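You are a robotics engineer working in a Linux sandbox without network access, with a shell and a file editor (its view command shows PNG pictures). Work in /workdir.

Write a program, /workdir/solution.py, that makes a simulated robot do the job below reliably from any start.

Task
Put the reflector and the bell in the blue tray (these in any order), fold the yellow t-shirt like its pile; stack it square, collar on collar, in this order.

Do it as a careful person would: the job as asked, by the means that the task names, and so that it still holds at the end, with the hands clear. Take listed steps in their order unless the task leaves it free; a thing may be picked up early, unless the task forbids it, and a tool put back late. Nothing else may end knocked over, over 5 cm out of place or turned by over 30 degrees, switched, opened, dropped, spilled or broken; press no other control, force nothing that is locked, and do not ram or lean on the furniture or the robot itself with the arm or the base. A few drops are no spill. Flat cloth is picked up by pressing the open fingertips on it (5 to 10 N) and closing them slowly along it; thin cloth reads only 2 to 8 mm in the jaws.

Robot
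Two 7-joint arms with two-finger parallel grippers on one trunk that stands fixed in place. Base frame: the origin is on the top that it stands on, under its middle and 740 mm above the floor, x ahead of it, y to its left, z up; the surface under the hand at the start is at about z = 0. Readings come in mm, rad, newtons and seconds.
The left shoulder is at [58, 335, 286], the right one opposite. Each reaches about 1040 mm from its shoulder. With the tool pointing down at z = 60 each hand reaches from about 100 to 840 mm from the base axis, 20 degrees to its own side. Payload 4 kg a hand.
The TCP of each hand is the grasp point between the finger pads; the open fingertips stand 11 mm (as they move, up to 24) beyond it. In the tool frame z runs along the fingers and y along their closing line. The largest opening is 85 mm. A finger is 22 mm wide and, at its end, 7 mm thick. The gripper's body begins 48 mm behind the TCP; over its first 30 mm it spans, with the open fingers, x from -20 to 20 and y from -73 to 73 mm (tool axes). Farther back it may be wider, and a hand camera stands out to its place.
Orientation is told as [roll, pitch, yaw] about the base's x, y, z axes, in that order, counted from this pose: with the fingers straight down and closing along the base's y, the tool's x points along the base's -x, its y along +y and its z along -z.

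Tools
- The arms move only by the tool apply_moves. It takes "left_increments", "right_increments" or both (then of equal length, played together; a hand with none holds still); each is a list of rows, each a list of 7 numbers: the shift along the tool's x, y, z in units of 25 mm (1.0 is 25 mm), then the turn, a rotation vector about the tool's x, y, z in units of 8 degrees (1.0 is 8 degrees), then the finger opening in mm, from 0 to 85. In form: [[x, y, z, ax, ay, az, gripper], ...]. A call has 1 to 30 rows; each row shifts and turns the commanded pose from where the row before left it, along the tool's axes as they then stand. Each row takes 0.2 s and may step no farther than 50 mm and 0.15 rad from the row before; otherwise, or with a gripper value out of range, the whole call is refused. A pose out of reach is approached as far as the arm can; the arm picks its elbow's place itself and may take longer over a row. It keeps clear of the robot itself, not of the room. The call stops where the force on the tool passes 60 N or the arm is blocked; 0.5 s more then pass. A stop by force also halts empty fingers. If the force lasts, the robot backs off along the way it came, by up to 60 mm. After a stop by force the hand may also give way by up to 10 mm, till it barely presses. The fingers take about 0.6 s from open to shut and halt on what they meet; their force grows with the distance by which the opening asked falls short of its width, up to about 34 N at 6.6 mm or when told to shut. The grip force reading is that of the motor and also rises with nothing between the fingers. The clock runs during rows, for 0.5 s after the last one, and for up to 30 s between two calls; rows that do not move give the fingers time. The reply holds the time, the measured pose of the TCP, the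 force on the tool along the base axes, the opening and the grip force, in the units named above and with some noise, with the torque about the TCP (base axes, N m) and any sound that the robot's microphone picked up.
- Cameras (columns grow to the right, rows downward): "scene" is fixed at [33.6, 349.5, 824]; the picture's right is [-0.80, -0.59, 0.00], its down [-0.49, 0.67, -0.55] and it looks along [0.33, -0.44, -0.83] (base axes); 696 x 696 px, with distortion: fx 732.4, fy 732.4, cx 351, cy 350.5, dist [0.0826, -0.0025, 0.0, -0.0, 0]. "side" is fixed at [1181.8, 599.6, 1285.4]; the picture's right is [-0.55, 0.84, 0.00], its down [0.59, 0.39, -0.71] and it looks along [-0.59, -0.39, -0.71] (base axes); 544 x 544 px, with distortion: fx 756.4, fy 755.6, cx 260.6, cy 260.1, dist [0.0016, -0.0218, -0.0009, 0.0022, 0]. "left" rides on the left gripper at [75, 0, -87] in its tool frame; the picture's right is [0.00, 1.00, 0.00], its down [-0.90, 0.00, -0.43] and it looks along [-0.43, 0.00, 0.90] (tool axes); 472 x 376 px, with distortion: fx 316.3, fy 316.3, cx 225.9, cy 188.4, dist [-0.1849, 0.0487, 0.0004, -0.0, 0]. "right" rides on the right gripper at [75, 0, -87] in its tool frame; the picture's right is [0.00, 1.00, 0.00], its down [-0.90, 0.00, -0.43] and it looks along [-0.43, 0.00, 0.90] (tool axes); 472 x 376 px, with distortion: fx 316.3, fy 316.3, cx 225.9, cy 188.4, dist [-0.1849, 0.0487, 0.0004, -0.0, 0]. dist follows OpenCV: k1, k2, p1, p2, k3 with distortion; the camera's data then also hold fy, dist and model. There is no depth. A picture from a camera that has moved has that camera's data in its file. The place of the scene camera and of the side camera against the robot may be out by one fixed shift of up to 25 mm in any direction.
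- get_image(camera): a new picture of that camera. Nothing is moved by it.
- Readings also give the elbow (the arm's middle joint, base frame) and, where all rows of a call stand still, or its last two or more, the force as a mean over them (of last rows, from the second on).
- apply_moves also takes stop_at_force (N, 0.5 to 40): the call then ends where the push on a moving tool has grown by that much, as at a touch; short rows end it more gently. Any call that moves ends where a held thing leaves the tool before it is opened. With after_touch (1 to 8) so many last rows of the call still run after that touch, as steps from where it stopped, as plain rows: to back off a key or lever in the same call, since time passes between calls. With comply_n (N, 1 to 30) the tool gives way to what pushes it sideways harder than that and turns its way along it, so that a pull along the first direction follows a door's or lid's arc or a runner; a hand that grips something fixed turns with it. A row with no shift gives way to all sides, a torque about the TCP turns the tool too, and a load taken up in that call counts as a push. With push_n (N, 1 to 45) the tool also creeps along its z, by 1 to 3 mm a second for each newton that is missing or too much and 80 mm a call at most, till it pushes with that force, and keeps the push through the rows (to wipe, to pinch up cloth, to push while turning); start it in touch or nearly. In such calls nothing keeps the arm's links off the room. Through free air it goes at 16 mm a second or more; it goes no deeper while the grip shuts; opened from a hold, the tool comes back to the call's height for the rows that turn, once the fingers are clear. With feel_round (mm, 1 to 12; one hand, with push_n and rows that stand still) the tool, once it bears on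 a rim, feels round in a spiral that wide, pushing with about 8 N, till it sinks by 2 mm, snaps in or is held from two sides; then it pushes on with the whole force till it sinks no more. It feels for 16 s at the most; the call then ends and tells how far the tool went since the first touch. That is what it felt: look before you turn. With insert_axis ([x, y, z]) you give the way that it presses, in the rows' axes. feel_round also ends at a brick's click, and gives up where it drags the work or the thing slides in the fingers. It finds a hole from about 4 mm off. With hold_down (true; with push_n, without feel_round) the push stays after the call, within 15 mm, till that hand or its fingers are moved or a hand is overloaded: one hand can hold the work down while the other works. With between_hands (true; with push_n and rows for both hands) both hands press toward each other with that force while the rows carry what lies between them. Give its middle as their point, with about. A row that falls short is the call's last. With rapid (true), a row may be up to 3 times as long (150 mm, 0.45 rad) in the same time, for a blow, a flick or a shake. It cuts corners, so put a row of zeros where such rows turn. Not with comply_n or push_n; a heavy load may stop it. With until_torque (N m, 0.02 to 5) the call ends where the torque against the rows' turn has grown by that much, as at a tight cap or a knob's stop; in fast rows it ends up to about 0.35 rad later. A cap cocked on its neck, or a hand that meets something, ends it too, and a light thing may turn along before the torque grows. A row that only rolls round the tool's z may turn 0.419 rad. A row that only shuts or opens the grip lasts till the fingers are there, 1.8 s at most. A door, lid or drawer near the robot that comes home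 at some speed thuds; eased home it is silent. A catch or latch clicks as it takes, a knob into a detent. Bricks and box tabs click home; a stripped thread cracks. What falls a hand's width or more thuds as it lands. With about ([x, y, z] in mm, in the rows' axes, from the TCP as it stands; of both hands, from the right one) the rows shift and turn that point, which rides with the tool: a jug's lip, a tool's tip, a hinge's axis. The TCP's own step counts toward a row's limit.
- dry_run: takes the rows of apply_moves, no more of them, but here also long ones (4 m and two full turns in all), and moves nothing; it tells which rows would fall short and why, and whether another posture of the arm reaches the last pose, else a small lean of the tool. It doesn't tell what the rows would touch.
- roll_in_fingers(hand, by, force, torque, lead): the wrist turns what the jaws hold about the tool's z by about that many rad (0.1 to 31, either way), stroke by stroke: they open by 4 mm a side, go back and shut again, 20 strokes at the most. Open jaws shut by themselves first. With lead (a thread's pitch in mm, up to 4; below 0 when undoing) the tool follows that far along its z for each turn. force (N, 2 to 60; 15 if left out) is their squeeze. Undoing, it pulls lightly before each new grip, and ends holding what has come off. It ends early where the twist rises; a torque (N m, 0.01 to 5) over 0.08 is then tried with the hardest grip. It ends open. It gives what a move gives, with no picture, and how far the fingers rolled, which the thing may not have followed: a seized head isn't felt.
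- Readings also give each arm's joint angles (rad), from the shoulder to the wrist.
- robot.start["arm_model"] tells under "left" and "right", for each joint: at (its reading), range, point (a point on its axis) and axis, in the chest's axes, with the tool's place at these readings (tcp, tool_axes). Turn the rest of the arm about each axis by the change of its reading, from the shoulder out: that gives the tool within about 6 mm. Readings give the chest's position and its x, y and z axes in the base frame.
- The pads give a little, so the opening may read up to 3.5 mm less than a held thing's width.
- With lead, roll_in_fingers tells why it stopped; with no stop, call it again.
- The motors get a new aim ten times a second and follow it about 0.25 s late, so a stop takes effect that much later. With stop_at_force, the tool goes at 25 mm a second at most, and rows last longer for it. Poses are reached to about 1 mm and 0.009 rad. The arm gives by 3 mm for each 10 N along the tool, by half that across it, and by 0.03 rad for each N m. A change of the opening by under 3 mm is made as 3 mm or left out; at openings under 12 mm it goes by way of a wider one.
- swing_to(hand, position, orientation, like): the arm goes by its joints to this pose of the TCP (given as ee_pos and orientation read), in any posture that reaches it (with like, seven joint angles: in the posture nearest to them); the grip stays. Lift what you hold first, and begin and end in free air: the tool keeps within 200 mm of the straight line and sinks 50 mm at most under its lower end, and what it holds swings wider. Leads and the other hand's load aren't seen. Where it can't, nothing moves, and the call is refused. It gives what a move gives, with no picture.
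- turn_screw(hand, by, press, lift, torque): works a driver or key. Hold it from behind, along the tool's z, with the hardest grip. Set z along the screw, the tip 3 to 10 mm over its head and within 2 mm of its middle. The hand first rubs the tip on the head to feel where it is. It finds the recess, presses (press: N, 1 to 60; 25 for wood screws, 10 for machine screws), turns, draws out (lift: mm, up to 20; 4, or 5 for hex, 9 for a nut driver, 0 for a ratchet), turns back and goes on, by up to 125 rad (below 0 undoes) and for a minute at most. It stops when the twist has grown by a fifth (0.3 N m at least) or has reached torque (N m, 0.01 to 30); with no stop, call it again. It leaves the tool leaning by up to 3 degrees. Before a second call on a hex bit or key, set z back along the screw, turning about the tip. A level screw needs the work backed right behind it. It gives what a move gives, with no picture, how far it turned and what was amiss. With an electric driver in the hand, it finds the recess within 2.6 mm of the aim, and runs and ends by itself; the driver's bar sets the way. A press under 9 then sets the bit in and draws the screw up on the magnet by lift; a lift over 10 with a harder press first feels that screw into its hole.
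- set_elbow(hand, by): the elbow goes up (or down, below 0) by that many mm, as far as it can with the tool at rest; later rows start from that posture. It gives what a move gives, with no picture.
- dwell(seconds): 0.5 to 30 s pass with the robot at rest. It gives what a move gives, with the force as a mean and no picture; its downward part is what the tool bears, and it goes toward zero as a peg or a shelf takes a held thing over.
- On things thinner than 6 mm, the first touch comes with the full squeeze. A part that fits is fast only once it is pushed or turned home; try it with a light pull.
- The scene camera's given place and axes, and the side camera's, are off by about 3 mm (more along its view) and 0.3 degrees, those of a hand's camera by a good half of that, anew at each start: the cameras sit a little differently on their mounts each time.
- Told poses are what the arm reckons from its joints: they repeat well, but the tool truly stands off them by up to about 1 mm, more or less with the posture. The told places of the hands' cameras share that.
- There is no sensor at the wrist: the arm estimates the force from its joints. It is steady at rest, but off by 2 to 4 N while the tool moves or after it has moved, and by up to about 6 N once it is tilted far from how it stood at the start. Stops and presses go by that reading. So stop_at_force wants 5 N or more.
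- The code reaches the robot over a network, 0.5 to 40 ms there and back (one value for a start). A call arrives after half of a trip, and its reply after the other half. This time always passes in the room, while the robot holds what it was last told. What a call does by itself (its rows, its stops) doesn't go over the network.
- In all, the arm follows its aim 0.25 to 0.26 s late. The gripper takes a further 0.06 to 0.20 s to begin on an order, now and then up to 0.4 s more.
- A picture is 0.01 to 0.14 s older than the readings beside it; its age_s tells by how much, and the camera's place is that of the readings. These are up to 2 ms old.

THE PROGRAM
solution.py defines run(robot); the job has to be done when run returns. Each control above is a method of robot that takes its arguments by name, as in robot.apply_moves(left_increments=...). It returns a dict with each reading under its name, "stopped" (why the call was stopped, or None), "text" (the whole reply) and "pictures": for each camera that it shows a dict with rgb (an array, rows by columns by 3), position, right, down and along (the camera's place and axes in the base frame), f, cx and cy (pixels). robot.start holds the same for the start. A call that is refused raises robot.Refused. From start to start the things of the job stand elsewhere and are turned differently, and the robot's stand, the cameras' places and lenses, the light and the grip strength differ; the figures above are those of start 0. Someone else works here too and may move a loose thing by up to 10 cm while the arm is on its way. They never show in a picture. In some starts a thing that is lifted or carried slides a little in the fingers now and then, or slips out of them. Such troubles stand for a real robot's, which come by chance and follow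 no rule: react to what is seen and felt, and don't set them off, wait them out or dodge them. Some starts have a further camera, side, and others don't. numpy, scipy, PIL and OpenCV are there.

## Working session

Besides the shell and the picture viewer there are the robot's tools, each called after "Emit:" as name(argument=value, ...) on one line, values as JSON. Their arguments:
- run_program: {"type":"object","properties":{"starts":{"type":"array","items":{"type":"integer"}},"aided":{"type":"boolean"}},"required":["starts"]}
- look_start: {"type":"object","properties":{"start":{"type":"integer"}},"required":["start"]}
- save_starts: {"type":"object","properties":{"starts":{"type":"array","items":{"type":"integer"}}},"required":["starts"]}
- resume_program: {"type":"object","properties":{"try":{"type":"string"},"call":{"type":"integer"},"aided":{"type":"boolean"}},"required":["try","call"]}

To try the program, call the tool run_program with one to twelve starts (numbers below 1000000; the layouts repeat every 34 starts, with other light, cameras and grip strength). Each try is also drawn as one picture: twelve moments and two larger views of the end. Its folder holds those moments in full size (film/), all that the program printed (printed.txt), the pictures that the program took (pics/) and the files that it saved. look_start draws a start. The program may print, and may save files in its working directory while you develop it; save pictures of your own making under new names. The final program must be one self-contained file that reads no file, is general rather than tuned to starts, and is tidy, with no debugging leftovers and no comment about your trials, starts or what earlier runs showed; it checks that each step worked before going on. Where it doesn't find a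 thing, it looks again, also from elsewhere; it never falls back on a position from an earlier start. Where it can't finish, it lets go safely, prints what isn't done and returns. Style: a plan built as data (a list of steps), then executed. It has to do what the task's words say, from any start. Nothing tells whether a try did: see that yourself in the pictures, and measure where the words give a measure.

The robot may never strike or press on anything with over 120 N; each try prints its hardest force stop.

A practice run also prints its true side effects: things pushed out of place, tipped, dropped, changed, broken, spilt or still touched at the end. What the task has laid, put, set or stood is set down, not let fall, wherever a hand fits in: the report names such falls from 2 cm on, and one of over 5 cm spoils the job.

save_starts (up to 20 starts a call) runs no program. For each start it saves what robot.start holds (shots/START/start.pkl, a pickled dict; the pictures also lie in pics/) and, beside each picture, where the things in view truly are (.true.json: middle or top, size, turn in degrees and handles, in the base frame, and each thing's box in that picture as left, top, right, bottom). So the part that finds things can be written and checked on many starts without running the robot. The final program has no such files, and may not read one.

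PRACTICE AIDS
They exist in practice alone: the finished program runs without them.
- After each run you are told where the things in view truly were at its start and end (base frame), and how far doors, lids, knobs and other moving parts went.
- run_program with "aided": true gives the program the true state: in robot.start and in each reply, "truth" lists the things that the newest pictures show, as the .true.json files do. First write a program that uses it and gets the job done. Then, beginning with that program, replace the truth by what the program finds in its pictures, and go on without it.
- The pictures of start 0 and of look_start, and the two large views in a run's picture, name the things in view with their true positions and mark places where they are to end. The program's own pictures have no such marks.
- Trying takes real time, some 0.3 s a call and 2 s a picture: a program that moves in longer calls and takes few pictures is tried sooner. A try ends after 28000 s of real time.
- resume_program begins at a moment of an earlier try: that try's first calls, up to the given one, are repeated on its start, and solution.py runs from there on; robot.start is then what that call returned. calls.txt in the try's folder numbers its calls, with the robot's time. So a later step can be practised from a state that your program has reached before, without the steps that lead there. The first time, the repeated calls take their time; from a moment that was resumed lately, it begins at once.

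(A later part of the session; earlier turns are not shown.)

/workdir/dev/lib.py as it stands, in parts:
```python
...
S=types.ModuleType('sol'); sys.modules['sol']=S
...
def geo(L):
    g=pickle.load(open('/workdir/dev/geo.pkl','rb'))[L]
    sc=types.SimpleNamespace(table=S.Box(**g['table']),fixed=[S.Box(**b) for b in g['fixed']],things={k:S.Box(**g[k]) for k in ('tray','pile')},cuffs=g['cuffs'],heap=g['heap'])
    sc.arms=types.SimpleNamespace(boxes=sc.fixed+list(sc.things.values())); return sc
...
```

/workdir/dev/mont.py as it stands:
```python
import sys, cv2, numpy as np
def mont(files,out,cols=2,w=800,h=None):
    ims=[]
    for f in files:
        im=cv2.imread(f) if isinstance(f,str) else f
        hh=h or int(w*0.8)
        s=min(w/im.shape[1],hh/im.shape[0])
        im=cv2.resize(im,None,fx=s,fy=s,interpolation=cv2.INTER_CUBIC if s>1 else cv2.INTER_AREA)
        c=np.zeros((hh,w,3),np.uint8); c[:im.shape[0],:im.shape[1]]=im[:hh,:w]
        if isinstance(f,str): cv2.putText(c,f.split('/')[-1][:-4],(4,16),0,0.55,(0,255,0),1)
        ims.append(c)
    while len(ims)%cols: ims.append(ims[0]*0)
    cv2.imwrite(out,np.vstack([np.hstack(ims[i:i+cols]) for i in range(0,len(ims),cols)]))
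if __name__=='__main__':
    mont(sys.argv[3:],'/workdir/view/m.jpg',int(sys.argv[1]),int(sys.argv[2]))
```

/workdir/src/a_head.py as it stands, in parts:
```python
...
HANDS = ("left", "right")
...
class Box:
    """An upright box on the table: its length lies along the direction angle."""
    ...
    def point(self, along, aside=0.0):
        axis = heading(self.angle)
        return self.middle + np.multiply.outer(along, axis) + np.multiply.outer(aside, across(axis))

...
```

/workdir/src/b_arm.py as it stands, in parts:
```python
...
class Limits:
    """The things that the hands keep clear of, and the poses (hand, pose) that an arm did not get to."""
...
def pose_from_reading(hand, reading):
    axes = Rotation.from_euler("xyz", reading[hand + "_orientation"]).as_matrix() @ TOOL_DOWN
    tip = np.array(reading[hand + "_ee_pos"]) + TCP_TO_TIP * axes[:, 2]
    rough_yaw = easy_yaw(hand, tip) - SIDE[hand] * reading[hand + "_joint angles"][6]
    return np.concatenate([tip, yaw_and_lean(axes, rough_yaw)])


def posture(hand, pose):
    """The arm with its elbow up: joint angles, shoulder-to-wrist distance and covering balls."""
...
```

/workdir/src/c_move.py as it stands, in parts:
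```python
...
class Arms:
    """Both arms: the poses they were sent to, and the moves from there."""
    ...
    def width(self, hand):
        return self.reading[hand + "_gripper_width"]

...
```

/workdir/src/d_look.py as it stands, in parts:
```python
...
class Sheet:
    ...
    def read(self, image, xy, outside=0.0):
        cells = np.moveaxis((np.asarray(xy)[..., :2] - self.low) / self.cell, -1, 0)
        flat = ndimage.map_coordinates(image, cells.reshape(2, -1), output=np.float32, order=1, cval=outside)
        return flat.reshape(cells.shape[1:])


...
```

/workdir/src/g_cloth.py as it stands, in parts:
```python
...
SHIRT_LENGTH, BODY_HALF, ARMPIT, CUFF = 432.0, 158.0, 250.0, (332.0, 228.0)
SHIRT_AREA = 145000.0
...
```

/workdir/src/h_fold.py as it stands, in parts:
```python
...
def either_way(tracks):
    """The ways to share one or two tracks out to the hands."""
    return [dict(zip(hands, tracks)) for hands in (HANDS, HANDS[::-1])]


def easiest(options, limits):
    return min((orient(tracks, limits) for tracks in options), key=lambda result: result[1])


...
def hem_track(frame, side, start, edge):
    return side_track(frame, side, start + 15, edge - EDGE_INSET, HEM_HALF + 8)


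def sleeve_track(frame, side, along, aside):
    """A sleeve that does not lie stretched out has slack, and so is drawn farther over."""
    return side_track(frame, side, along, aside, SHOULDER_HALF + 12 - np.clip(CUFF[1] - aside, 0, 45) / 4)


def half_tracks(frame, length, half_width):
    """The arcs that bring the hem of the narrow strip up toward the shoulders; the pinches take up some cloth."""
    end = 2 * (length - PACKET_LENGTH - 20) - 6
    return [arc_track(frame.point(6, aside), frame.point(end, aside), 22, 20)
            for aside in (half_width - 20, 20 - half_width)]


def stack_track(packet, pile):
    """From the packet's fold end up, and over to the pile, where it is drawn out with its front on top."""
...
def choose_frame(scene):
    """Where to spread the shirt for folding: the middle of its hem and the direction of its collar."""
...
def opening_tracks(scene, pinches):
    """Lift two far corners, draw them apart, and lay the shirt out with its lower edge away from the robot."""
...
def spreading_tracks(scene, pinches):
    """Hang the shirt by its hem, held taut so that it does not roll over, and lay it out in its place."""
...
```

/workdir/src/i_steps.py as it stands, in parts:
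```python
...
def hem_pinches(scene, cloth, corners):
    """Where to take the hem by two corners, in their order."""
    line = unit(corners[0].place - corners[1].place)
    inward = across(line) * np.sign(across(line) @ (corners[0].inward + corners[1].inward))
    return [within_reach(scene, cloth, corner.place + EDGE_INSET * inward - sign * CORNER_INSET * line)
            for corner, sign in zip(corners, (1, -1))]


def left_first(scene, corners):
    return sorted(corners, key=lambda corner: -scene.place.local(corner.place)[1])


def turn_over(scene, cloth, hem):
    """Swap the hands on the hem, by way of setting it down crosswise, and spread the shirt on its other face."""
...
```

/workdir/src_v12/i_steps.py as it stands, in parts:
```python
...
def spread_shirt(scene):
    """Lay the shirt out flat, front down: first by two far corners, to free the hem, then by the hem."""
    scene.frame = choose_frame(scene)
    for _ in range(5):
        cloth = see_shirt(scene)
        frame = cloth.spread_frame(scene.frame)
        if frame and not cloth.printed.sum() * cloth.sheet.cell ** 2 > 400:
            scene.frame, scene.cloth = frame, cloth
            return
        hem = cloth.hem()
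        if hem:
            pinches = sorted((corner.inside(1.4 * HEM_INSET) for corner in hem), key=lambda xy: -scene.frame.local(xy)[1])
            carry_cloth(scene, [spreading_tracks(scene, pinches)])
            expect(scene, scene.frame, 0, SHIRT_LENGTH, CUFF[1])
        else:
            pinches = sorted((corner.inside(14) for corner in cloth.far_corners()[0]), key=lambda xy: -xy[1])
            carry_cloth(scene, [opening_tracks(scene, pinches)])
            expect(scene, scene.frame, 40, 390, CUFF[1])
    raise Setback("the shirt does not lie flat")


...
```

```bash
cd /workdir && cat src/g_cloth.py src/h_fold.py
```

```text
# ---------------------------------------------------------------- seeing the shirt

# A spread shirt, measured from the middle of its hem as (toward the collar, aside).
SHIRT_LENGTH, BODY_HALF, ARMPIT, CUFF = 432.0, 158.0, 250.0, (332.0, 228.0)
SHIRT_AREA = 145000.0


@dataclass
class Corner:
    place: np.ndarray
    inward: np.ndarray
    angle: float        # between the edges right at the corner
    wide_angle: float   # between the edges a hand's width away

    def inside(self, depth):
        return self.place + depth * self.inward


def count_near(corners, places):
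    return sum(any(np.linalg.norm(corner.place - place) < 60 for place in places) for corner in corners)


def grown(box, margin):
    return Box(box.middle, box.angle, box.length + 2 * margin, box.width + 2 * margin, box.height)


def cover(box, view, sheet, z):
    """The cells of the plane at height z in which a picture shows a box."""
    corners = box.corners() - view.position[:2]
    levels = [view.position[:2] + corners * (view.position[2] - z) / (view.position[2] - h) for h in (0, box.height)]
    cells = (np.concatenate(levels) - sheet.low) / sheet.cell
    return cv2.fillConvexPoly(np.zeros(sheet.shape, np.uint8), cv2.convexHull(cells[:, ::-1].astype(np.int32)), 1) > 0


class Cloth:
    """The largest yellow cloth in the pictures, as it lies at height z; the pile is left out."""

    def __init__(self, views, middle, z, pile=None):
        self.sheet = sheet = Sheet.around(middle, 420, 2.0)
        self.colours = colours = Colours(*Mosaic(views).top(sheet, z))
        yellow = smoothed(colours.yellow, 1.0)
        for view in views if pile else []:
            yellow &= ~cover(grown(pile, 5), view, sheet, z)
        parts = blobs(ndimage.binary_opening(yellow, iterations=2), sheet, 12000)
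        if not parts:
            raise Setback("the shirt is not in sight")
        self.mask = parts[0]
        self.area = self.mask.sum() * sheet.cell ** 2
        self.box = enclosing_box(sheet.xy[self.mask], 110.0)
        self.distances = signed_distance(self.mask, sheet)
        line = max(cv2.findContours(self.mask.astype(np.uint8), cv2.RETR_EXTERNAL, cv2.CHAIN_APPROX_NONE)[0], key=len)
        self.edge = evenly(sheet.place(np.concatenate([line, line[:1]])[:, 0, ::-1]), 3.0)
        self.hidden = 3.0 * (sheet.read(cv2.erode(colours.seen.astype(np.uint8), np.ones((5, 5))), self.edge) < 1).sum()
        self.printed = print_mask(colours, self.mask, sheet)

    def distance(self, xy):
        return self.sheet.read(self.distances, xy, 100.0)

    def corners(self):
        """The places where the outline turns outward sharply."""
        edge = ndimage.gaussian_filter1d(self.edge, 0.8, axis=0, mode="wrap")
        back, ahead, far_back, far_ahead = (unit(np.roll(edge, steps, 0) - edge) for steps in (11, -11, 35, -35))
        inward = unit(back + ahead)
        angle, wide = (np.arccos(np.clip((a * b).sum(1), -1, 1)) for a, b in ((back, ahead), (far_back, far_ahead)))
        angle = np.where(self.distance(edge + 8 * inward) < 0, angle, np.pi)
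        sharpest = (angle < np.radians(135)) & (angle == ndimage.minimum_filter1d(angle, 13, mode="wrap"))
        return [Corner(self.edge[k], inward[k], angle[k], wide[k]) for k in np.flatnonzero(sharpest)]

    def far_corners(self, held):
        """Pairs of corners, the sharpest and farthest apart first; those just held come late."""
        return sorted(itertools.combinations(self.corners(), 2), key=lambda pair: (
            40 * (pair[0].angle + pair[1].angle) - np.linalg.norm(pair[0].place - pair[1].place)
            + 170 * count_near(pair, held)))

    def hem(self, held):
        """Two square corners with a straight edge as long as the hem between them, or None."""
        fits = []
        for pair in itertools.combinations(self.corners(), 2):
            width = np.linalg.norm(pair[0].place - pair[1].place)
            bulge = np.abs(self.distance(np.linspace(pair[0].place, pair[1].place, 20))).max()
            skew = sum(abs(angle - np.pi / 2) for corner in pair for angle in (corner.angle, corner.wide_angle))
            misfit = bulge + 15 * skew + over(2 * BODY_HALF - width) / 6 + over(width - 2 * BODY_HALF - 10)
            fits.append((misfit + 5 * count_near(pair, held) ** 2, pair))
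        misfit, pair = min(fits, key=lambda fit: fit[0], default=(np.inf, None))
        self.hem_misfit = sorted(round(fit[0]) for fit in fits)[:3]
        return pair if misfit < 60 and self.area > 0.5 * SHIRT_AREA else None

    def spread_frame(self, guess, table):
        """Where a flat shirt lies near a guess (the hem's middle, the collar's way), or None."""
        body = evenly(np.array([(ARMPIT - 50, -BODY_HALF), (0, -BODY_HALF), (0, BODY_HALF), (ARMPIT - 50, BODY_HALF)]), 10)
        place, misfit = fit_outline(self.sheet, self.mask, body, [*guess.middle, guess.angle])
        frame = Box(place[:2], place[2], 0, 0)
        shoulders = frame.point(np.array([340, 340, 375]), np.array([-95, 95, 0]))
        covered = (self.distance(shoulders) < 0) | (table.distance(shoulders) > 0)
        near = np.linalg.norm(frame.middle - guess.middle) < 70 and abs(frame.angle - guess.angle) < 0.25
        return frame if near and covered.all() and np.percentile(np.abs(misfit), 85) < 14 else None

    def shows_print(self):
        return self.printed.sum() * self.sheet.cell ** 2 > 500

    def ends(self, frame, half_width):
        """Between which distances along a frame's axis the cloth lies."""
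        along, aside = frame.local(self.edge).T
        along = along[np.abs(aside) < half_width]
        if len(along) < 10:
            raise Setback("the shirt does not lie where it was laid")
        return np.median(along[along < (along.min() + along.max()) / 2]), along.max()

    def sides(self, frame, low, high):
        """For each side of a frame's axis (1 is its left), how far out the cloth ends between two distances along it."""
        along, aside = frame.local(self.sheet.xy[self.mask]).T
        bands = [aside[np.abs(along - middle) < 3] for middle in np.linspace(low, high, 5)]
        if not all(len(band) for band in bands):
            raise Setback("the shirt does not lie where it was laid")
        return {side: np.median([(side * band).max() for band in bands]) for side in (1, -1)}
# ---------------------------------------------------------------- planning the shirt's moves

# The folded shirt is a little narrower at the hem, so that the lower half stays hidden under the chest.
PACKET_LENGTH, HEM_HALF, SHOULDER_HALF = 232.0, 82.0, 93.0
EDGE_INSET, CORNER_INSET, HEM_STRETCH, HEM_DROP = 3.0, 8.0, 10.0, 420.0
CUFF_SPAN, CUFF_DROP = 415.0, 345.0
PINCH_HEIGHT, PINCH_OPENING = 1.0, 36.0
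PACKET_INSET, PACKET_OPENING = 20.0, 56.0


def lay_way(end, axis, length, laid):
    """The way that lays hanging cloth out along an axis, moving against it and dragging the cloth a little."""
    taut = min(laid - 60, 0.75 * length)
    steps = [(laid + 35, length + 10), (laid - 0.4 * taut, length - 0.4 * taut), (laid - taut, length - taut + 5),
             (6, 16), (0, 10)]
    return np.array([at_height(end + along * axis, z) for along, z in steps])


def hang_tracks(pinches, span, last_span, way, axis):
    """Both hands lift their pinches (left, right), draw them apart, and follow the way side by side."""
    middle, line = np.mean(pinches, 0), pinches[0] - pinches[1]
    turn = wrap(bearing(across(axis)) - bearing(line))
    rise = ((0, PINCH_HEIGHT), (0, 90), (0.15, 220), (0.15, 225), (0.4, way[0, 2] + 25))
    middles = np.concatenate([[at_height(middle + share * (way[0, :2] - middle), z) for share, z in rise], way])
    turns = turn * np.array([0, 0, 0.4, 0.4, 0.7] + [1] * len(way))
    first = np.linalg.norm(line)
    spans = np.array([first, first, min(first + 20, span), *[span] * len(way), last_span, last_span])
    offsets = np.column_stack([heading(bearing(line) + turns) * spans[:, None] / 2, 0 * spans])
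    return {hand: Track(middles + SIDE[hand] * offsets, bearing(across(line)), 20, 8, turns) for hand in HANDS}


def arc_track(start, end, height, insist):
    """A pinch that is carried over in an arc, as when turning a page."""
    angles = np.linspace(0, np.pi, 5)
    xy = start + np.outer(1 - np.cos(angles), end - start) / 2
    z = np.linspace(PINCH_HEIGHT, height, 5) + 0.375 * np.linalg.norm(end - start) * np.sin(angles)
    return Track(np.column_stack([xy, z]), bearing(end - start), insist, 25)


def either_way(tracks):
    """The ways to share one or two tracks out to the hands."""
    return [dict(zip(hands, tracks)) for hands in (HANDS, HANDS[::-1])]


def easiest(options, limits):
    return min((orient(tracks, limits) for tracks in options), key=lambda result: result[1])


def side_track(frame, side, along, aside, line):
    """The arc that mirrors a place on one side of the shirt in a line along it."""
    return arc_track(frame.point(along, side * aside), frame.point(along, side * (2 * line - aside)), 12, 10)


def hem_track(frame, side, start, edge):
    return side_track(frame, side, start + 15, edge - EDGE_INSET, HEM_HALF + 8)


def sleeve_track(frame, side, along, aside):
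    """A sleeve that does not lie stretched out has slack, and so is drawn farther over."""
    return side_track(frame, side, along, aside, SHOULDER_HALF + 12 - np.clip(CUFF[1] - aside, 0, 45) / 4)


def half_tracks(frame, length, half_width):
    """The arcs that bring the hem of the narrow strip up toward the shoulders; the pinches take up some cloth."""
    end = 2 * (length - PACKET_LENGTH - 20) - 6
    return [arc_track(frame.point(6, aside), frame.point(end, aside), 22, 20)
            for aside in (half_width - 20, 20 - half_width)]


def stack_track(packet, pile):
    """From the packet's fold end up, and over to the pile, where it is drawn out with its front on top."""
    fold = -packet.length / 2
    lifts = [at_height(packet.point(fold + along), z) for along, z in ((PACKET_INSET, 4), (50, 110), (150, 260))]
    end = fold + PACKET_INSET + 6
    lay = [at_height(pile.point(end + before), pile.height + z)
           for before, z in ((255, 245), (255, 185), (175, 155), (95, 115), (35, 65), (0, 14))]
    turn = wrap(pile.angle + np.pi - packet.angle)
    leans = np.outer([0] * len(lifts) + [0.75] * (len(lay) - 1) + [0.5], heading(pile.angle))
    return Track(np.array(lifts + lay), packet.angle, 200, 1e4, turn * np.repeat([0, 1], [len(lifts), len(lay)]), leans)


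def room(scene, xy):
    """The distance from places on the table to the nearest thing or part of the robot."""
    feet = np.array([(0, 0), SHOULDER["left"][:2], SHOULDER["right"][:2]])
    return np.min([box.distance(xy) for box in scene.arms.limits.boxes]
                  + [np.linalg.norm(xy - foot, axis=-1) - 55 for foot in feet], 0)


def awkward(xy, hands=HANDS):
    """A rough measure of how far the hands have to lean to get to places on the table."""
    reach = [np.linalg.norm(xy - SHOULDER[hand][:2], axis=-1) for hand in hands]
    return np.min([(over(280 - r) / 85) ** 2 + (over(r - 660) / 85) ** 2 for r in reach], 0)


def frames_to_try(scene, rough_cost, count):
    """The frames (middle, angle) that a rough cost finds best, no two of them alike."""
    grid = np.array(list(itertools.product(np.arange(90, 700, 12), np.arange(-700, 701, 14),
                                           np.radians(np.arange(-45, 46, 5)))))
    grid = grid[(scene.table.distance(grid) < -20) & (room(scene, grid[:, :2]) > 15)]

    def at(points):
        return grid[:, None, :2] + turned(np.array(points, float)[None], grid[:, 2:])

    cost, found = rough_cost(at) + (grid[:, 2] / 0.4) ** 2, []
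    left = cost.copy()
    for _ in range(count):
        best = left.argmin()
        found.append((cost[best], Box(grid[best, :2], grid[best, 2], 0, 0)))
        left[np.linalg.norm((grid - grid[best]) * [1.5, 1, 200], axis=1) < 45] = np.inf
    return found


def choose_frame(scene):
    """Where to spread the shirt for folding: the middle of its hem and the direction of its collar."""
    body = [(SHIRT_LENGTH, 0), *itertools.product(np.linspace(0, 370, 9), np.linspace(-BODY_HALF, BODY_HALF, 7))]
    hem, cuffs = mirrored([(0, BODY_HALF)]), mirrored([CUFF])

    def rough_cost(at):
        cost = (over(22 - room(scene, at(body))) / 8).max(1) ** 2
        cost += (over(45 - room(scene, at(hem))) / 15).sum(1) + (over(30 - room(scene, at(cuffs))) / 18).sum(1)
        cost += ((over(scene.table.distance(at(hem)) + 30) / 6) ** 2).sum(1)
        cost += ((over(scene.table.distance(at(cuffs)) + 25) / 14) ** 2).sum(1)
        cost += (over(scene.table.distance(at(body))).max(1) / 45) ** 2
        cost += sum(awkward(at([(0, SIDE[hand] * BODY_HALF), (SHIRT_LENGTH, SIDE[hand] * BODY_HALF)]), [hand]).sum(1)
                    for hand in HANDS)
        return cost

    def full_cost(frame):
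        axis = heading(frame.angle)
        way = lay_way(frame.point(15), axis, HEM_DROP, HEM_DROP)[[0, 2, 4]]
        lay = {hand: Track(way + at_height(SIDE[hand] * BODY_HALF * across(axis), 0), frame.angle, 20, 8, level=0)
               for hand in HANDS}
        moves = [[lay], either_way(half_tracks(frame, SHIRT_LENGTH, HEM_HALF))]
        moves += [either_way([hem_track(frame, side, 0, BODY_HALF), sleeve_track(frame, side, *np.subtract(CUFF, 12))])
                  for side in (1, -1)]
        return sum(easiest(options, scene.arms.limits)[1] for options in moves) / 3

    return min(frames_to_try(scene, rough_cost, 5), key=lambda found: found[0] + full_cost(found[1]))[1]


def opening_tracks(scene, pinches):
    """Lift two far corners, draw them apart, and lay the shirt out with its lower edge away from the robot."""
    frame = scene.place
    far = next(along for along in range(390, 0, -10) if along < 240
               or scene.table.distance(frame.point(along, np.array([BODY_HALF, -BODY_HALF]))).max() < -55)
    near = max(far - CUFF_DROP, 50)
    last = next(span for span in np.arange(CUFF_SPAN, 0, -20) if span < 280
                or room(scene, frame.point(near, np.array([span, -span]) / 2)).min() > 35)
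    way = lay_way(frame.point(near), heading(frame.angle), CUFF_DROP, far - near)
    return hang_tracks(pinches, CUFF_SPAN, last, way, heading(frame.angle))


def spreading_tracks(scene, pinches):
    """Hang the shirt by its hem, held taut so that it does not roll over, and lay it out in its place."""
    axis, span = heading(scene.place.angle), 2 * (BODY_HALF - CORNER_INSET)
    way = lay_way(scene.place.point(15), axis, HEM_DROP, HEM_DROP)
    tracks = hang_tracks(pinches, span + HEM_STRETCH, span + HEM_STRETCH, way, axis)
    for hand, track in tracks.items():
        track.points[-1, :2] -= SIDE[hand] * (HEM_STRETCH - 4) / 2 * across(axis)
    return tracks


def crosswise_tracks(scene, pinches, side):
    """Hang the shirt by its hem and set it down with the hem turned by a right angle."""
    axis, span = side * across(heading(scene.place.angle)), 2 * (BODY_HALF - CORNER_INSET)
    way = lay_way(scene.place.point(185) - 70 * axis, axis, HEM_DROP, 130)
    return hang_tracks(pinches, span, span, way, axis)
```

```bash
cd /workdir && cat src/i_steps.py; for f in dev/hooks.py dev/x4.py dev/lib.py dev/mock.py dev/num.py dev/stages.py; do echo "#### $f"; cat $f; done
```

```text
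# ---------------------------------------------------------------- handling the shirt

def backed_off(pose, distance):
    return pose - np.concatenate([distance * tool_axes(pose)[:, 2], np.zeros(3)])


def holding(arms, hands):
    return [hand for hand in hands if 0.8 < arms.width(hand) < 22]


def work_fingers(arms, hands, openings):
    """Append rows that set the openings in turn; the hands sway by a hair, so that no row waits for the fingers."""
    poses = {hand: arms.pose[hand] for hand in hands}
    for opening, sway in itertools.product(openings, (1.2, 0.0)):
        arms.add({hand: pose + [*(sway * heading(pose[3])), 0, 0, 0, 0] for hand, pose in poses.items()},
                 dict.fromkeys(hands, float(opening)))


def pinch(arms, poses, opening):
    """Press the open fingertips on the cloth and close them slowly along it; ease off if they stick."""
    arms.pose = arms.measured()
    arms.add({hand: raised(pose, 14) for hand, pose in poses.items()})
    arms.add(poses, rows=2)
    work_fingers(arms, poses, [*np.arange(opening, 12, -7), 0])
    arms.play()
    for _ in range(3):
        stuck = [hand for hand in poses if arms.width(hand) > 14]
        if stuck:
            arms.add({hand: raised(arms.pose[hand], 2) for hand in stuck}, rows=3)
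            arms.play()
    return len(holding(arms, poses)) == len(poses)


def release(arms, hands):
    work_fingers(arms, hands, [34, 34])
    arms.add({hand: backed_off(arms.pose[hand], 40) for hand in hands}, step=20)
    arms.add({hand: raised(arms.pose[hand], 50) for hand in hands})
    arms.play()


def follow_holding(arms, paths, step):
    """Follow paths that begin where the hands are; if the cloth slips out of one, go to their nearer end."""
    arms.follow(paths, step)
    if arms.play(exact=False) and len(holding(arms, paths)) == len(paths):
        return True
    off = sum(np.linalg.norm(path[:, :3] - arms.pose[hand][:3], axis=1) for hand, path in paths.items())
    reached = off.argmin()
    if holding(arms, paths):
        arms.follow({hand: path[reached::-1] if 2 * reached < len(off) - 1 else path[reached:]
                     for hand, path in paths.items()}, step)
        arms.play()
    return False


def draw_apart(arms, paths, step):
    """Lift the cloth and widen the hands' distance until it is taut; returns the rest of the paths, no wider."""
    spans = np.linalg.norm(paths["left"][:, :2] - paths["right"][:, :2], axis=1)
    if spans[3] - spans[2] < 15:
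        return paths
    if not follow_holding(arms, {hand: path[:3] for hand, path in paths.items()}, step):
        return None
    arms.add({hand: path[3] for hand, path in paths.items()})
    taut = not arms.play(exact=False, stop_at_force=7)
    span = np.linalg.norm(arms.pose["left"][:2] - arms.pose["right"][:2]) - 12 if taut else np.inf
    narrower = np.zeros_like(paths["left"])
    narrower[:, :2] = over(spans - span)[:, None] / 2 * unit(paths["left"][:, :2] - paths["right"][:, :2])
    return {hand: (path - SIDE[hand] * narrower)[3:] for hand, path in paths.items()}


def carry_cloth(scene, options, opening=PINCH_OPENING, step=ROW_SHIFT, hang=False):
    """Pinch the cloth, carry it along the easiest of the tracks and let go; tells whether it came along."""
    arms = scene.arms
    paths, cost = easiest(options, arms.limits)
    if cost > TOO_TIGHT:
        raise Setback("the shirt is out of reach")
    for path in paths.values():
        path[0] = resting_on(path[0])
    resting = {OTHER[hand]: arms.aside(OTHER[hand], paths[hand]) for hand in paths if len(paths) == 1}
    arms.travel({**resting, **{hand: raised(path[0], 70) for hand, path in paths.items()}}, dict.fromkeys(paths, opening))
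    carried = pinch(arms, {hand: path[0] for hand, path in paths.items()}, opening)
    if carried:
        rest = draw_apart(arms, paths, step) if hang else paths
        carried = rest is not None and follow_holding(arms, rest, step)
        scene.held = [arms.pose[hand][:2] for hand in paths]
    release(arms, paths)
    return carried


def see_shirt(scene, z=4.0):
    """Look at the shirt where it is expected, and from elsewhere until all of its outline has been seen."""
    views, problem = [], Setback("the shirt is not in sight")
    for _ in range(5):
        if scene.shirt is None:
            survey(scene)
            continue
        outline = grown(scene.shirt, 25).corners()
        points = evenly(np.concatenate([outline, outline[:1]]), 90)
        points = scene.shirt.middle + 0.9 * (points - scene.shirt.middle)
        try:
            views.append(look_at(scene.arms, np.column_stack([points, 0 * points[:, 0]]), nearest=400, avoid=views))
            cloth = Cloth(views, scene.shirt.middle, z, scene.things["pile"])
        except Setback as setback:
            scene.shirt, problem = None, setback
            continue
        scene.shirt = cloth.box
        if cloth.hidden < 10 or len(views) > 2:
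            scene.cloth = cloth
            return cloth
    raise problem


def expect(scene, frame, low, high, half_width):
    scene.shirt = Box(frame.point((low + high) / 2), frame.angle, high - low, 2 * half_width, 110.0)


def within_reach(scene, cloth, wished, depth=2.0):
    """The place on the cloth nearest to a wished one where the fingers find table and room."""
    places = cloth.sheet.xy[cloth.distances < -depth]
    places = places[(scene.table.distance(places) < -12) & (room(scene, places) > 20)]
    if not len(places):
        raise Setback("the shirt cannot be reached")
    nearest = places[np.linalg.norm(places - wished, axis=1).argmin()]
    return wished if np.linalg.norm(nearest - wished) < cloth.sheet.cell else nearest


def hem_pinches(scene, cloth, corners):
    """Where to take the hem by two corners, in their order."""
    line = unit(corners[0].place - corners[1].place)
    inward = across(line) * np.sign(across(line) @ (corners[0].inward + corners[1].inward))
    return [within_reach(scene, cloth, corner.place + EDGE_INSET * inward - sign * CORNER_INSET * line)
            for corner, sign in zip(corners, (1, -1))]


def left_first(scene, corners):
    return sorted(corners, key=lambda corner: -scene.place.local(corner.place)[1])


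def turn_over(scene, cloth, hem):
    """Swap the hands on the hem, by way of setting it down crosswise, and spread the shirt on its other face."""
    pinches = hem_pinches(scene, cloth, left_first(scene, hem))
    if carry_cloth(scene, [crosswise_tracks(scene, pinches, side) for side in (1, -1)], hang=True):
        expect(scene, scene.place, 20, 350, 170)
        cloth = see_shirt(scene)
        swapped = [min(cloth.corners(), key=lambda corner: np.linalg.norm(corner.place - xy)) for xy in scene.held[::-1]]
        if count_near(swapped, scene.held) == 2:
            carry_cloth(scene, [spreading_tracks(scene, hem_pinches(scene, cloth, swapped))], hang=True)


def spread_shirt(scene):
    """Lay the shirt out flat, front down: first by two far corners, to free the hem, then by the hem."""
    scene.place = scene.place or choose_frame(scene)
    for _ in range(9):
        cloth = see_shirt(scene)
        scene.frame = cloth.spread_frame(scene.place, scene.table)
        if scene.frame and not cloth.shows_print():
            return
        hem = cloth.hem([] if scene.frame else scene.held)
        if hem and scene.frame:
            turn_over(scene, cloth, hem)
        elif hem:
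            carry_cloth(scene, [spreading_tracks(scene, hem_pinches(scene, cloth, left_first(scene, hem)))], hang=True)
        else:
            corners = sorted(cloth.far_corners(scene.held)[0], key=lambda corner: -corner.place[1])
            pinches = [within_reach(scene, cloth, corner.inside(14)) for corner in corners]
            carry_cloth(scene, [opening_tracks(scene, pinches)], hang=True)
        expect(scene, scene.place, 0, SHIRT_LENGTH if hem else 390, CUFF[1])
    raise Setback("the shirt does not lie flat")


def sleeve_pinch(scene, side):
    """The place (along, aside) nearest to the tip of a sleeve that sticks out, or None."""
    places = scene.cloth.sheet.xy[scene.cloth.distances < -9]
    local = scene.frame.local(places) * [1, side]
    free = ((scene.table.distance(places) < -16) & (room(scene, places) > 38)
            & (local[:, 0] > 250) & (local[:, 1] > SHOULDER_HALF + 22))
    return local[free][(local[free] @ [0.7, 1.0]).argmax()] if free.any() else None


def fold_side(scene, side):
    """Fold one side of the shirt, with its sleeve, over onto the back; again, if a part stays out."""
    frame = scene.frame
    for _ in range(4):
        edge, sleeve = scene.cloth.sides(frame, 20, 60)[side], sleeve_pinch(scene, side)
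        tracks = [] if sleeve is None else [sleeve_track(frame, side, *sleeve)]
        if edge > HEM_HALF + 35:
            tracks.append(hem_track(frame, side, scene.cloth.ends(frame, 70)[0], edge))
        if not tracks:
            return
        carry_cloth(scene, either_way(tracks), step=35)
        see_shirt(scene, 7.0)
    raise Setback("the shirt's side does not stay folded")


def collar_end(scene, frame):
    """How far along the frame the collar ends; where it hangs over the table's edge, a part is out of sight."""
    end = scene.cloth.ends(frame, 75)[1]
    return max(end, SHIRT_LENGTH - 10) if scene.table.distance(frame.point(end)) > 5 else end


def fold_half(scene):
    """Bring the hem up toward the shoulders."""
    frame, cloth = scene.frame, scene.cloth
    low, high = cloth.sides(frame, 25, 90), cloth.sides(frame, 290, 350)
    hem, chest = (frame.point(along, (sides[1] - sides[-1]) / 2)
                  for along, sides in ((cloth.ends(frame, 50)[0], low), (320, high)))
    scene.frame = frame = Box(hem, bearing(chest - hem), 0, 0)
    length = collar_end(scene, frame)
    carry_cloth(scene, either_way(half_tracks(frame, length, (low[1] + low[-1]) / 2)), 40.0)
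    expect(scene, frame, length - PACKET_LENGTH - 20, length + 20, SHOULDER_HALF + 20)
    see_shirt(scene, 14.0)


def stack(scene):
    """Turn the packet over onto the pile, collar on collar."""
    frame, cloth = scene.frame, scene.cloth
    fold, end = cloth.ends(frame, 50)[0], collar_end(scene, frame)
    aside = frame.local(cloth.sheet.xy[cloth.mask])[:, 1].mean()
    packet = Box(frame.point((fold + end) / 2, aside), frame.angle, end - fold, 2 * SHOULDER_HALF)
    pile = scene.locate("pile")
    carry_cloth(scene, either_way([stack_track(packet, pile)]), PACKET_OPENING, step=35)
    look_at(scene.arms, disc(pile.middle, 170), nearest=400)
#### dev/hooks.py
# ---- experiment
import os, time, pickle
START=int(os.getcwd().split('start')[-1]); VAR=START//34
LOG=open('log.txt','w')
def log(*a): print(*a,file=LOG,flush=True)
_call=Arms.call
def call(self,control,**k):
    t0=time.time(); _call(self,control,**k); r=self.reading
    dev=[np.round(np.linalg.norm(posture(h,pose_from_reading(h,r))[2][14]-r[h+'_elbow'])) for h in HANDS]
    log(control,'t %.1f real %.0f'%(r['time'],time.time()-t0),r['stopped'],[(h[0],r[h+'_ee_pos'],r[h+'_ft_force'],r[h+'_gripper_width']) for h in HANDS],'elb',*dev)
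Arms.call=call
TRUTH={}
class Rob:
    def __init__(s,r): s.r=r; s.start=r.start; s.Refused=r.Refused; s.n=0; s.note(r.start)
    def note(s,x):
        for t in x.get('truth',[]):
            if not (t['name'].startswith('folded') and t['centre'][2]<20): TRUTH[t['name']]=t
    def __getattr__(s,n):
        def f(**k):
            x=getattr(s.r,n)(**k); s.note(x); s.n+=1; return x
        return f
def mark(arms,tag):
    log('MARK',tag,arms.robot.n,TRUTH.get('yellow t-shirt'))
_snap=snap; VIEWS=[]
def snap(arms,hand,*a,**k):
    v=_snap(arms,hand,*a,**k); VIEWS.append(v)
    pickle.dump(dict(v.__dict__,hand=hand,truth=dict(TRUTH)),open('v%03d.pkl'%len(VIEWS),'wb')); log('VIEW',len(VIEWS),hand); return v
_see=see_shirt
def see_shirt(scene,*a,**k):
    c=_see(scene,*a,**k); log('SEE',len(VIEWS),scene.arms.robot.n,round(c.area),c.hidden,scene.frame,TRUTH.get('yellow t-shirt')); return c
_easiest=easiest; QUIET=[1]
_carry=carry_cloth
def carry_cloth(scene,options,*a,**k):
    p,c=_easiest(options,scene.arms.boxes)
    log('CARRY',scene.arms.robot.n,round(c,1),{h:np.round(np.r_[q[0,:3],np.degrees(q[0,3:]),q[-1,:3],np.degrees(q[-1,3:])]).tolist() for h,q in p.items()})
    pickle.dump({k:v for k,v in scene.__dict__.items() if k in('table','fixed','things','shirt','frame','seen')} and {k:(v.__dict__ if isinstance(v,Box) else v) for k,v in dict(table=scene.table,shirt=scene.shirt,frame=scene.frame,fixed=[b.__dict__ for b in scene.fixed],things={n:b.__dict__ for n,b in scene.things.items()}).items()},open('state%03d.pkl'%scene.arms.robot.n,'wb'))
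    return _carry(scene,options,*a,**k)
_pinch=pinch
def pinch(arms,poses,*a,**k):
    r=_pinch(arms,poses,*a,**k); print([arms.width(h) for h in poses],end=' '); return r
#### dev/x4.py
def run(robot):
    robot=Rob(robot); scene=Scene(robot)
    survey(scene)
    for name in ('reflector','bell'):
        for k in range(4):
            try: put_in_tray(scene,name); break
            except Setback as e:
                print('SETBACK',e); let_go(scene.arms)
    try:
        spread_shirt(scene); fold_side(scene,1); fold_side(scene,-1); fold_half(scene); stack(scene)
        log('END',len(VIEWS),TRUTH)
    except Setback as e:
        print('SETBACK',e); let_go(scene.arms)
        if scene.shirt: look_at(scene.arms,disc(scene.shirt.middle,250),nearest=400)
#### dev/lib.py
import sys, glob, pickle, types, numpy as np, cv2
sys.path.insert(0,'/workdir/dev')
from mont import mont
S=types.ModuleType('sol'); sys.modules['sol']=S
for f in sorted(glob.glob('/workdir/src/*.py')): exec(compile(open(f).read(),f,'exec'),S.__dict__)
def views(run,s):
    out=[]
    for f in sorted(glob.glob(f'/workdir/runs/{run}_start{s}/v*.pkl')):
        v=S.View.__new__(S.View); v.__dict__.update(pickle.load(open(f,'rb'))); out.append(v)
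    return out
def show(ims,cols,w,h=None): mont([np.ascontiguousarray(i[...,::-1]) for i in ims],'/workdir/view/m.jpg',cols,w,h)
def px(sheet,xy): 
    c=(np.asarray(xy)[...,:2]-sheet.low)/sheet.cell; return np.round(c[...,::-1]).astype(np.int32)
def poly(im,sheet,xy,col=(0,255,0),closed=True,th=1): cv2.polylines(im,[px(sheet,xy)],closed,col,th)
def dot(im,sheet,xy,col=(255,0,0),r=3): cv2.circle(im,tuple(map(int,px(sheet,xy))),r,col,-1)
def text(im,t,at=(5,20),s=.6): cv2.putText(im,str(t),at,0,s,(0,255,0),2 if s>.5 else 1)
def geo(L):
    g=pickle.load(open('/workdir/dev/geo.pkl','rb'))[L]
    sc=types.SimpleNamespace(table=S.Box(**g['table']),fixed=[S.Box(**b) for b in g['fixed']],things={k:S.Box(**g[k]) for k in ('tray','pile')},cuffs=g['cuffs'],heap=g['heap'])
    sc.arms=types.SimpleNamespace(boxes=sc.fixed+list(sc.things.values())); return sc
def draw(sc,L=''):
    sh=S.Sheet((-200,-900),(1000,900),5.); im=np.zeros(sh.shape+(3,),np.uint8)
    cv2.fillPoly(im,[px(sh,sc.table.corners())],(110,75,50))
    for b in sc.fixed: poly(im,sh,b.corners(),(255,255,255))
    cv2.fillPoly(im,[px(sh,sc.things['tray'].corners())],(0,60,200)); cv2.fillPoly(im,[px(sh,sc.things['pile'].corners())],(200,170,0))
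    dot(im,sh,sc.things['pile'].point(100),(0,0,0))
    for c in ((0,0),(60,330),(60,-330)): dot(im,sh,c,(200,200,200),10)
    poly(im,sh,sc.cuffs,(255,0,255),False); text(im,L); return im,sh
#### dev/mock.py
import sys, os, pickle, json, glob, copy, numpy as np, importlib.util, time
from scipy.spatial.transform import Rotation as Rot
D=np.diag([-1.,1,-1])
def load_solution(path='/workdir/solution.py'):
    sp=importlib.util.spec_from_file_location('sol',path); m=importlib.util.module_from_spec(sp); sys.modules['sol']=m; sp.loader.exec_module(m); return m
class Mock:
    class Refused(Exception): pass
    def __init__(s,start,S):
        s.S=S; s.start=pickle.load(open(f'/workdir/shots/{start%34}/start.pkl','rb'))
        s.truth=sum((json.load(open(f))['things'] for f in glob.glob(f'/workdir/shots/{start%34}/pics/*.true.json')),[])
        if not any(t['name'].startswith('folded') for t in s.truth): s.truth.append(dict(name='folded yellow t-shirt',centre=[300,450,31],size=[189,229,21],yaw=90))
        s.start['truth']=s.truth; s.r=dict(s.start); s.rows=0
    def setp(s,h,p,R,rough):
        s.r[h+'_ee_pos']=list(np.round(p,1)); s.r[h+'_orientation']=list(Rot.from_matrix(R@D).as_euler('xyz'))
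        s.r[h+'_joint angles']=list(rough)
        pose=s.S.pose_from_reading(h,s.r); j,_,b=s.S.posture(h,pose); s.r[h+'_joint angles']=list(j); s.r[h+'_elbow']=b[14]
    def swing_to(s,hand,position,orientation,like):
        s.r=dict(s.r); s.setp(hand,position,Rot.from_euler('xyz',orientation).as_matrix()@D,like); return s.r
    def apply_moves(s,**k):
        s.r=dict(s.r)
        for h in ('left','right'):
            rows=k.get(h+'_increments')
            if rows is None: continue
            assert 1<=len(rows)<=30; n=len(rows)
            p=np.array(s.r[h+'_ee_pos']); R=Rot.from_euler('xyz',s.r[h+'_orientation']).as_matrix()@D
            for r in rows:
                assert np.linalg.norm(r[:3])*25<=50 and np.radians(np.linalg.norm(r[3:6])*8)<=.15 and 0<=r[6]<=85,r
                p=p+R@np.array(r[:3])*25; R=R@Rot.from_rotvec(np.radians(np.array(r[3:6])*8)).as_matrix()
                s.setp(h,p,R,s.r[h+'_joint angles'])
            s.r[h+'_gripper_width']=max(r[6],3.0)
        s.r['time']+=n*.2+.5; s.r['text']=''; s.r['stopped']=None
        return s.r
    def get_image(s,camera):
        return dict(pictures=s.start['pictures'],truth=s.truth)
if __name__=='__main__':
    os.makedirs('/tmp/m_start'+sys.argv[1],exist_ok=True); os.chdir('/tmp/m_start'+sys.argv[1])
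    S=load_solution(); t=time.time(); S.run(Mock(int(sys.argv[1]),S)); print('cpu',time.time()-t)
#### dev/num.py
from lib import *
import re,ast,os
def sees(run,s):
    out=[]
    for l in open(f'/workdir/runs/{run}_start{s}/log.txt'):
        if l.startswith('SEE'):
            m=re.match(r'SEE (\d+) (\d+) (\d+) (\S+) (Box\(.*?height=[\d.]+\)) (\{.*)',l)
            out.append((int(m[1])-1,eval(m[5],{'Box':S.Box,'array':np.array,'np':np}),ast.literal_eval(m[6])))
    return out
def carries(run,s):
    return [ast.literal_eval(l.split(None,3)[3]) for l in open(f'/workdir/runs/{run}_start{s}/log.txt') if l.startswith('CARRY')]
#### dev/stages.py
# usage: stages.py RUN starts...  rectified picture of every SEE, and the last view
from lib import *
import os,ast,re
run=sys.argv[1]; W=int(os.environ.get('W',280)); N=int(os.environ.get('N',7)); ims=[]
for s in sys.argv[2:]:
    V=views(run,s); L=[l.split() for l in open(f'/workdir/runs/{run}_start{s}/log.txt') if l.startswith('SEE')]
    idx=[int(l[1])-1 for l in L][1:]+[len(V)-1]; row=[]
    for k in idx[:N]:
        v=V[k]; T=v.truth['yellow t-shirt']; c=np.array(T['centre'][:2]); z=T['centre'][2]
        R=290 if T['lies_open']>.4 or z<8 else 170
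        sh=S.Sheet.around(c,R,2*R/W); im=v.top(sh,z if z<30 else 60)[0].copy(); text(im,f'{s} v{k}',s=.5); row.append(im)
    ims+=row+[np.zeros((W,W,3),np.uint8)]*(N-len(row))
show(ims,N,W,W)
```

```bash
cd /workdir && python3 - <<'P'
import re
p='src/g_cloth.py'; s=open(p).read()
s=s.replace("""        self.hem_misfit = sorted(round(fit[0]) for fit in fits)[:3]
""","")
s=s.replace("""        near = np.linalg.norm(frame.middle - guess.middle) < 70 and abs(frame.angle - guess.angle) < 0.25
        return frame if near and covered.all() and np.percentile(np.abs(misfit), 85) < 14 else None
""","""        near = np.linalg.norm(frame.middle - guess.middle) < 70 and abs(frame.angle - guess.angle) < 0.25
        whole = covered.all() and self.area > 0.8 * SHIRT_AREA
        return frame if near and whole and np.percentile(np.abs(misfit), 85) < 14 else None

    def corners_at(self, places):
        corners = self.corners()
        return [min(corners, key=lambda corner: np.linalg.norm(corner.place - place)) for place in places]
""")
open(p,'w').write(s)
p='src/i_steps.py'; s=open(p).read()
s=s.replace("""def turn_over(scene, cloth, hem):
    \"\"\"Swap the hands on the hem, by way of setting it down crosswise, and spread the shirt on its other face.\"\"\"
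    pinches = hem_pinches(scene, cloth, left_first(scene, hem))
""","""def turn_over(scene, cloth):
    \"\"\"Swap the hands on the hem, by way of setting it down crosswise, and spread the shirt on its other face.\"\"\"
    pinches = hem_pinches(scene, cloth, cloth.corners_at(scene.frame.point(0, np.array([BODY_HALF, -BODY_HALF]))))
""")
s=s.replace("""        swapped = [min(cloth.corners(), key=lambda corner: np.linalg.norm(corner.place - xy)) for xy in scene.held[::-1]]
""","""        swapped = cloth.corners_at(scene.held[::-1])
""")
s=s.replace("""        hem = cloth.hem([] if scene.frame else scene.held)
        if hem and scene.frame:
            turn_over(scene, cloth, hem)
""","""        hem = cloth.hem(scene.held)
        if scene.frame:
            turn_over(scene, cloth)
""")
s=s.replace("SHIRT_LENGTH if hem else 390, CUFF[1])","SHIRT_LENGTH, CUFF[1])")
open(p,'w').write(s)
p='dev/lib.py'; s=open(p).read()
s=s.replace("sc.arms=types.SimpleNamespace(boxes=sc.fixed+list(sc.things.values())); return sc","sc.arms=types.SimpleNamespace(limits=S.Limits(sc.fixed+list(sc.things.values()))); return sc")
open(p,'w').write(s)
P
cat > dev/hooks.py <<'P'
# ---- experiment
import os, time, pickle
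START=int(os.getcwd().split('start')[-1]); VAR=START//34
LOG=open('log.txt','w')
def log(*a): print(*a,file=LOG,flush=True)
_call=Arms.call
def call(self,control,**k):
    t0=time.time(); _call(self,control,**k); r=self.reading
    dev=[np.round(np.linalg.norm(posture(h,pose_from_reading(h,r))[2][14]-r[h+'_elbow'])) for h in HANDS]
    log(self.robot.n,control,'t %.1f real %.0f'%(r['time'],time.time()-t0),r['stopped'],[(h[0],r[h+'_ee_pos'],r[h+'_ft_force'],r[h+'_gripper_width']) for h in HANDS],'elb',*dev)
    if r['stopped'] or 'reach' in r['text']: log('   TEXT',repr(r['text'][:260]),[r[h+'_joint angles'] for h in HANDS])
Arms.call=call
TRUTH={}
class Rob:
    def __init__(s,r): s.r=r; s.start=r.start; s.Refused=r.Refused; s.n=0; s.note(r.start)
    def note(s,x):
        for t in x.get('truth',[]):
            if not (t['name'].startswith('folded') and t['centre'][2]<20): TRUTH[t['name']]=t
    def __getattr__(s,n):
        def f(**k):
            x=getattr(s.r,n)(**k); s.note(x); s.n+=1; return x
        return f
_snap=snap; VIEWS=[]
def snap(arms,hand,*a,**k):
    v=_snap(arms,hand,*a,**k); VIEWS.append(v)
    pickle.dump(dict(v.__dict__,hand=hand,truth=dict(TRUTH)),open('v%03d.pkl'%len(VIEWS),'wb')); log('VIEW',len(VIEWS),hand); return v
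_see=see_shirt
def see_shirt(scene,*a,**k):
    c=_see(scene,*a,**k); log('SEE',len(VIEWS),scene.arms.robot.n,round(c.area),c.hidden,scene.frame or scene.place,TRUTH.get('yellow t-shirt',{})); return c
_easiest=easiest
_carry=carry_cloth
def carry_cloth(scene,options,*a,**k):
    p,c=_easiest(options,scene.arms.limits)
    log('CARRY',scene.arms.robot.n,round(c,1),{h:np.round(np.r_[q[0,:3],np.degrees(q[0,3:]),q[-1,:3],np.degrees(q[-1,3:])]).tolist() for h,q in p.items()})
    D=lambda v: v.__dict__ if isinstance(v,Box) else v
    pickle.dump(dict(table=D(scene.table),shirt=D(scene.shirt),frame=D(scene.frame),place=D(scene.place),fixed=[b.__dict__ for b in scene.fixed],things={n:b.__dict__ for n,b in scene.things.items()}),open('state%03d.pkl'%scene.arms.robot.n,'wb'))
    r=_carry(scene,options,*a,**k); log('CARRIED',r)
    if not r: print('LOST',end=' ')
    return r
_pinch=pinch
def pinch(arms,poses,*a,**k):
    r=_pinch(arms,poses,*a,**k); print([arms.width(h) for h in poses],end=' '); return r
P
cat > /tmp/t1.py <<'P'
from lib import *
import time
for L in range(34):
    sc=geo(L); t=time.time(); fr=S.choose_frame(sc); sc.place=fr; t1=time.time()-t
    lim=sc.arms.limits
    cu=np.array(sc.cuffs); cu=cu[np.argsort(-cu[:,1])]
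    c=[S.easiest([S.opening_tracks(sc,cu)],lim)[1]]
    hem=fr.point(390,np.array([150,-150]))
    c.append(S.easiest([S.spreading_tracks(sc,hem)],lim)[1])
    for side in (1,-1): c.append(S.easiest(S.either_way([S.hem_track(fr,side,0,158),S.sleeve_track(fr,side,320,216)]),lim)[1])
    c.append(S.easiest(S.either_way(S.half_tracks(fr,432,82)),lim)[1])
    pk=S.Box(fr.point(432-116),fr.angle,232,186)
    c.append(S.easiest(S.either_way([S.stack_track(pk,sc.things['pile'])]),lim)[1])
    print(L,np.round(fr.middle),round(np.degrees(fr.angle)),np.round(c,1),'%.1fs %.1fs'%(t1,time.time()-t-t1),flush=True)
P
cd dev && OMP_NUM_THREADS=1 PYTHONPATH=. python3 /tmp/t1.py
```

```text
Traceback (most recent call last):
  File "/tmp/t1.py", line 1, in <module>
    from lib import *
  File "/workdir/dev/lib.py", line 1, in <module>
    import sys, glob, pickle, types, numpy as np, cv2
ModuleNotFoundError: No module named 'cv2'
```

```bash
cd /workdir/dev && echo "PP=$PYTHONPATH"; which python3; cp /tmp/t1.py t1.py && OMP_NUM_THREADS=1 python3 t1.py
```

```text
/bin/python3
0 [162. 126.] -10 [2.3 0.7 0.3 0.4 4.2 1.8] 7.1s 1.8s
1 [198. -42.] 10 [0.6 0.7 0.4 0.1 4.4 0.4] 7.8s 1.8s
2 [90. 70.] 0 [ 4.2  0.7  0.6  1.8 14.2  2.2] 6.2s 1.6s
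3 [ 126. -294.] 5 [0.8 0.6 0.5 2.2 4.9 1.2] 6.4s 1.6s
4 [90. 56.] 0 [ 2.1  0.8  0.5  0.9 10.8  2. ] 6.4s 1.6s
5 [150.  98.] -10 [1.8 0.6 0.3 0.3 4.4 0.7] 7.6s 1.8s
6 [ 126. -294.] 5 [0.5 0.6 0.8 2.2 4.9 1.1] 6.0s 1.6s
7 [222. 210.] -5 [0.8 1.  0.9 0.2 2.9 0.5] 7.2s 1.8s
8 [150. -28.] 15 [1.3 0.7 0.2 0.2 5.5 2.6] 7.4s 1.8s
9 [138.  70.] -15 [2.  0.8 0.3 0.3 5.6 4.4] 7.7s 1.8s
10 [198. 308.] -15 [0.9 0.7 2.2 0.3 1.4 1.1] 8.6s 2.0s
11 [ 162. -406.] 10 [0.5 1.3 0.8 5.3 3.9 1. ] 7.4s 1.8s
12 [ 126. -294.] 5 [0.7 0.6 0.5 2.2 4.9 1.5] 6.7s 1.8s
13 [114. 238.] -10 [1.7 1.  2.7 0.5 6.8 2.6] 8.3s 2.2s
14 [186. -42.] 15 [0.6 0.6 0.2 0.1 4.4 3.8] 8.4s 1.9s
15 [114.  98.] -10 [4.3 0.6 0.6 0.4 8.3 2.9] 7.6s 1.9s
16 [198. 280.] -15 [1.6 1.  2.1 0.3 1.6 1. ] 9.3s 2.3s
17 [150. 224.] -15 [2.  0.6 0.7 0.4 2.8 1.4] 7.9s 1.9s
18 [150. 196.] -15 [1.9 0.5 0.6 0.5 3.4 1. ] 7.7s 1.9s
19 [150.  70.] -5 [2.4 0.6 0.3 0.3 5.3 0.6] 8.8s 2.2s
20 [102. 112.] 0 [ 2.6  1.   1.1  1.4 12.   3.6] 6.8s 1.7s
21 [114.  98.] -10 [2.8 0.6 0.6 0.4 8.3 3. ] 7.7s 2.0s
22 [126. 294.] -5 [1.2 0.6 2.2 0.5 4.9 1.8] 8.4s 2.1s
23 [198. 112.] -15 [1.  0.7 0.3 0.2 3.2 0.4] 9.1s 2.3s
24 [90. 28.] 10 [3.5 0.8 2.1 0.3 8.7 1.1] 8.3s 2.1s
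25 [198. 112.] -15 [0.9 0.7 0.3 0.2 3.2 0.8] 8.9s 2.1s
26 [102. 112.] 0 [ 4.1  1.   1.1  1.4 12.   3.5] 7.8s 2.0s
27 [150.  70.] -15 [1.1 0.8 0.3 0.2 4.3 0.4] 8.1s 2.0s
28 [ 126. -294.] 5 [0.3 0.6 0.5 2.2 4.9 1.5] 7.8s 1.9s
29 [150. 252.] -15 [1.  0.5 1.1 0.3 2.8 1.8] 8.3s 2.0s
30 [150.  70.] -15 [1.  0.8 0.3 0.2 4.3 0.4] 7.9s 1.9s
31 [150. 168.] -15 [2.5 0.6 0.3 0.4 3.9 0.7] 8.7s 2.2s
32 [ 90. -14.] -20 [3.3 1.6 0.3 0.7 9.6 0.3] 8.1s 2.0s
33 [90. 28.] -15 [ 1.7  0.9  0.4  0.6 10.2  6.9] 8.3s 2.1s
```

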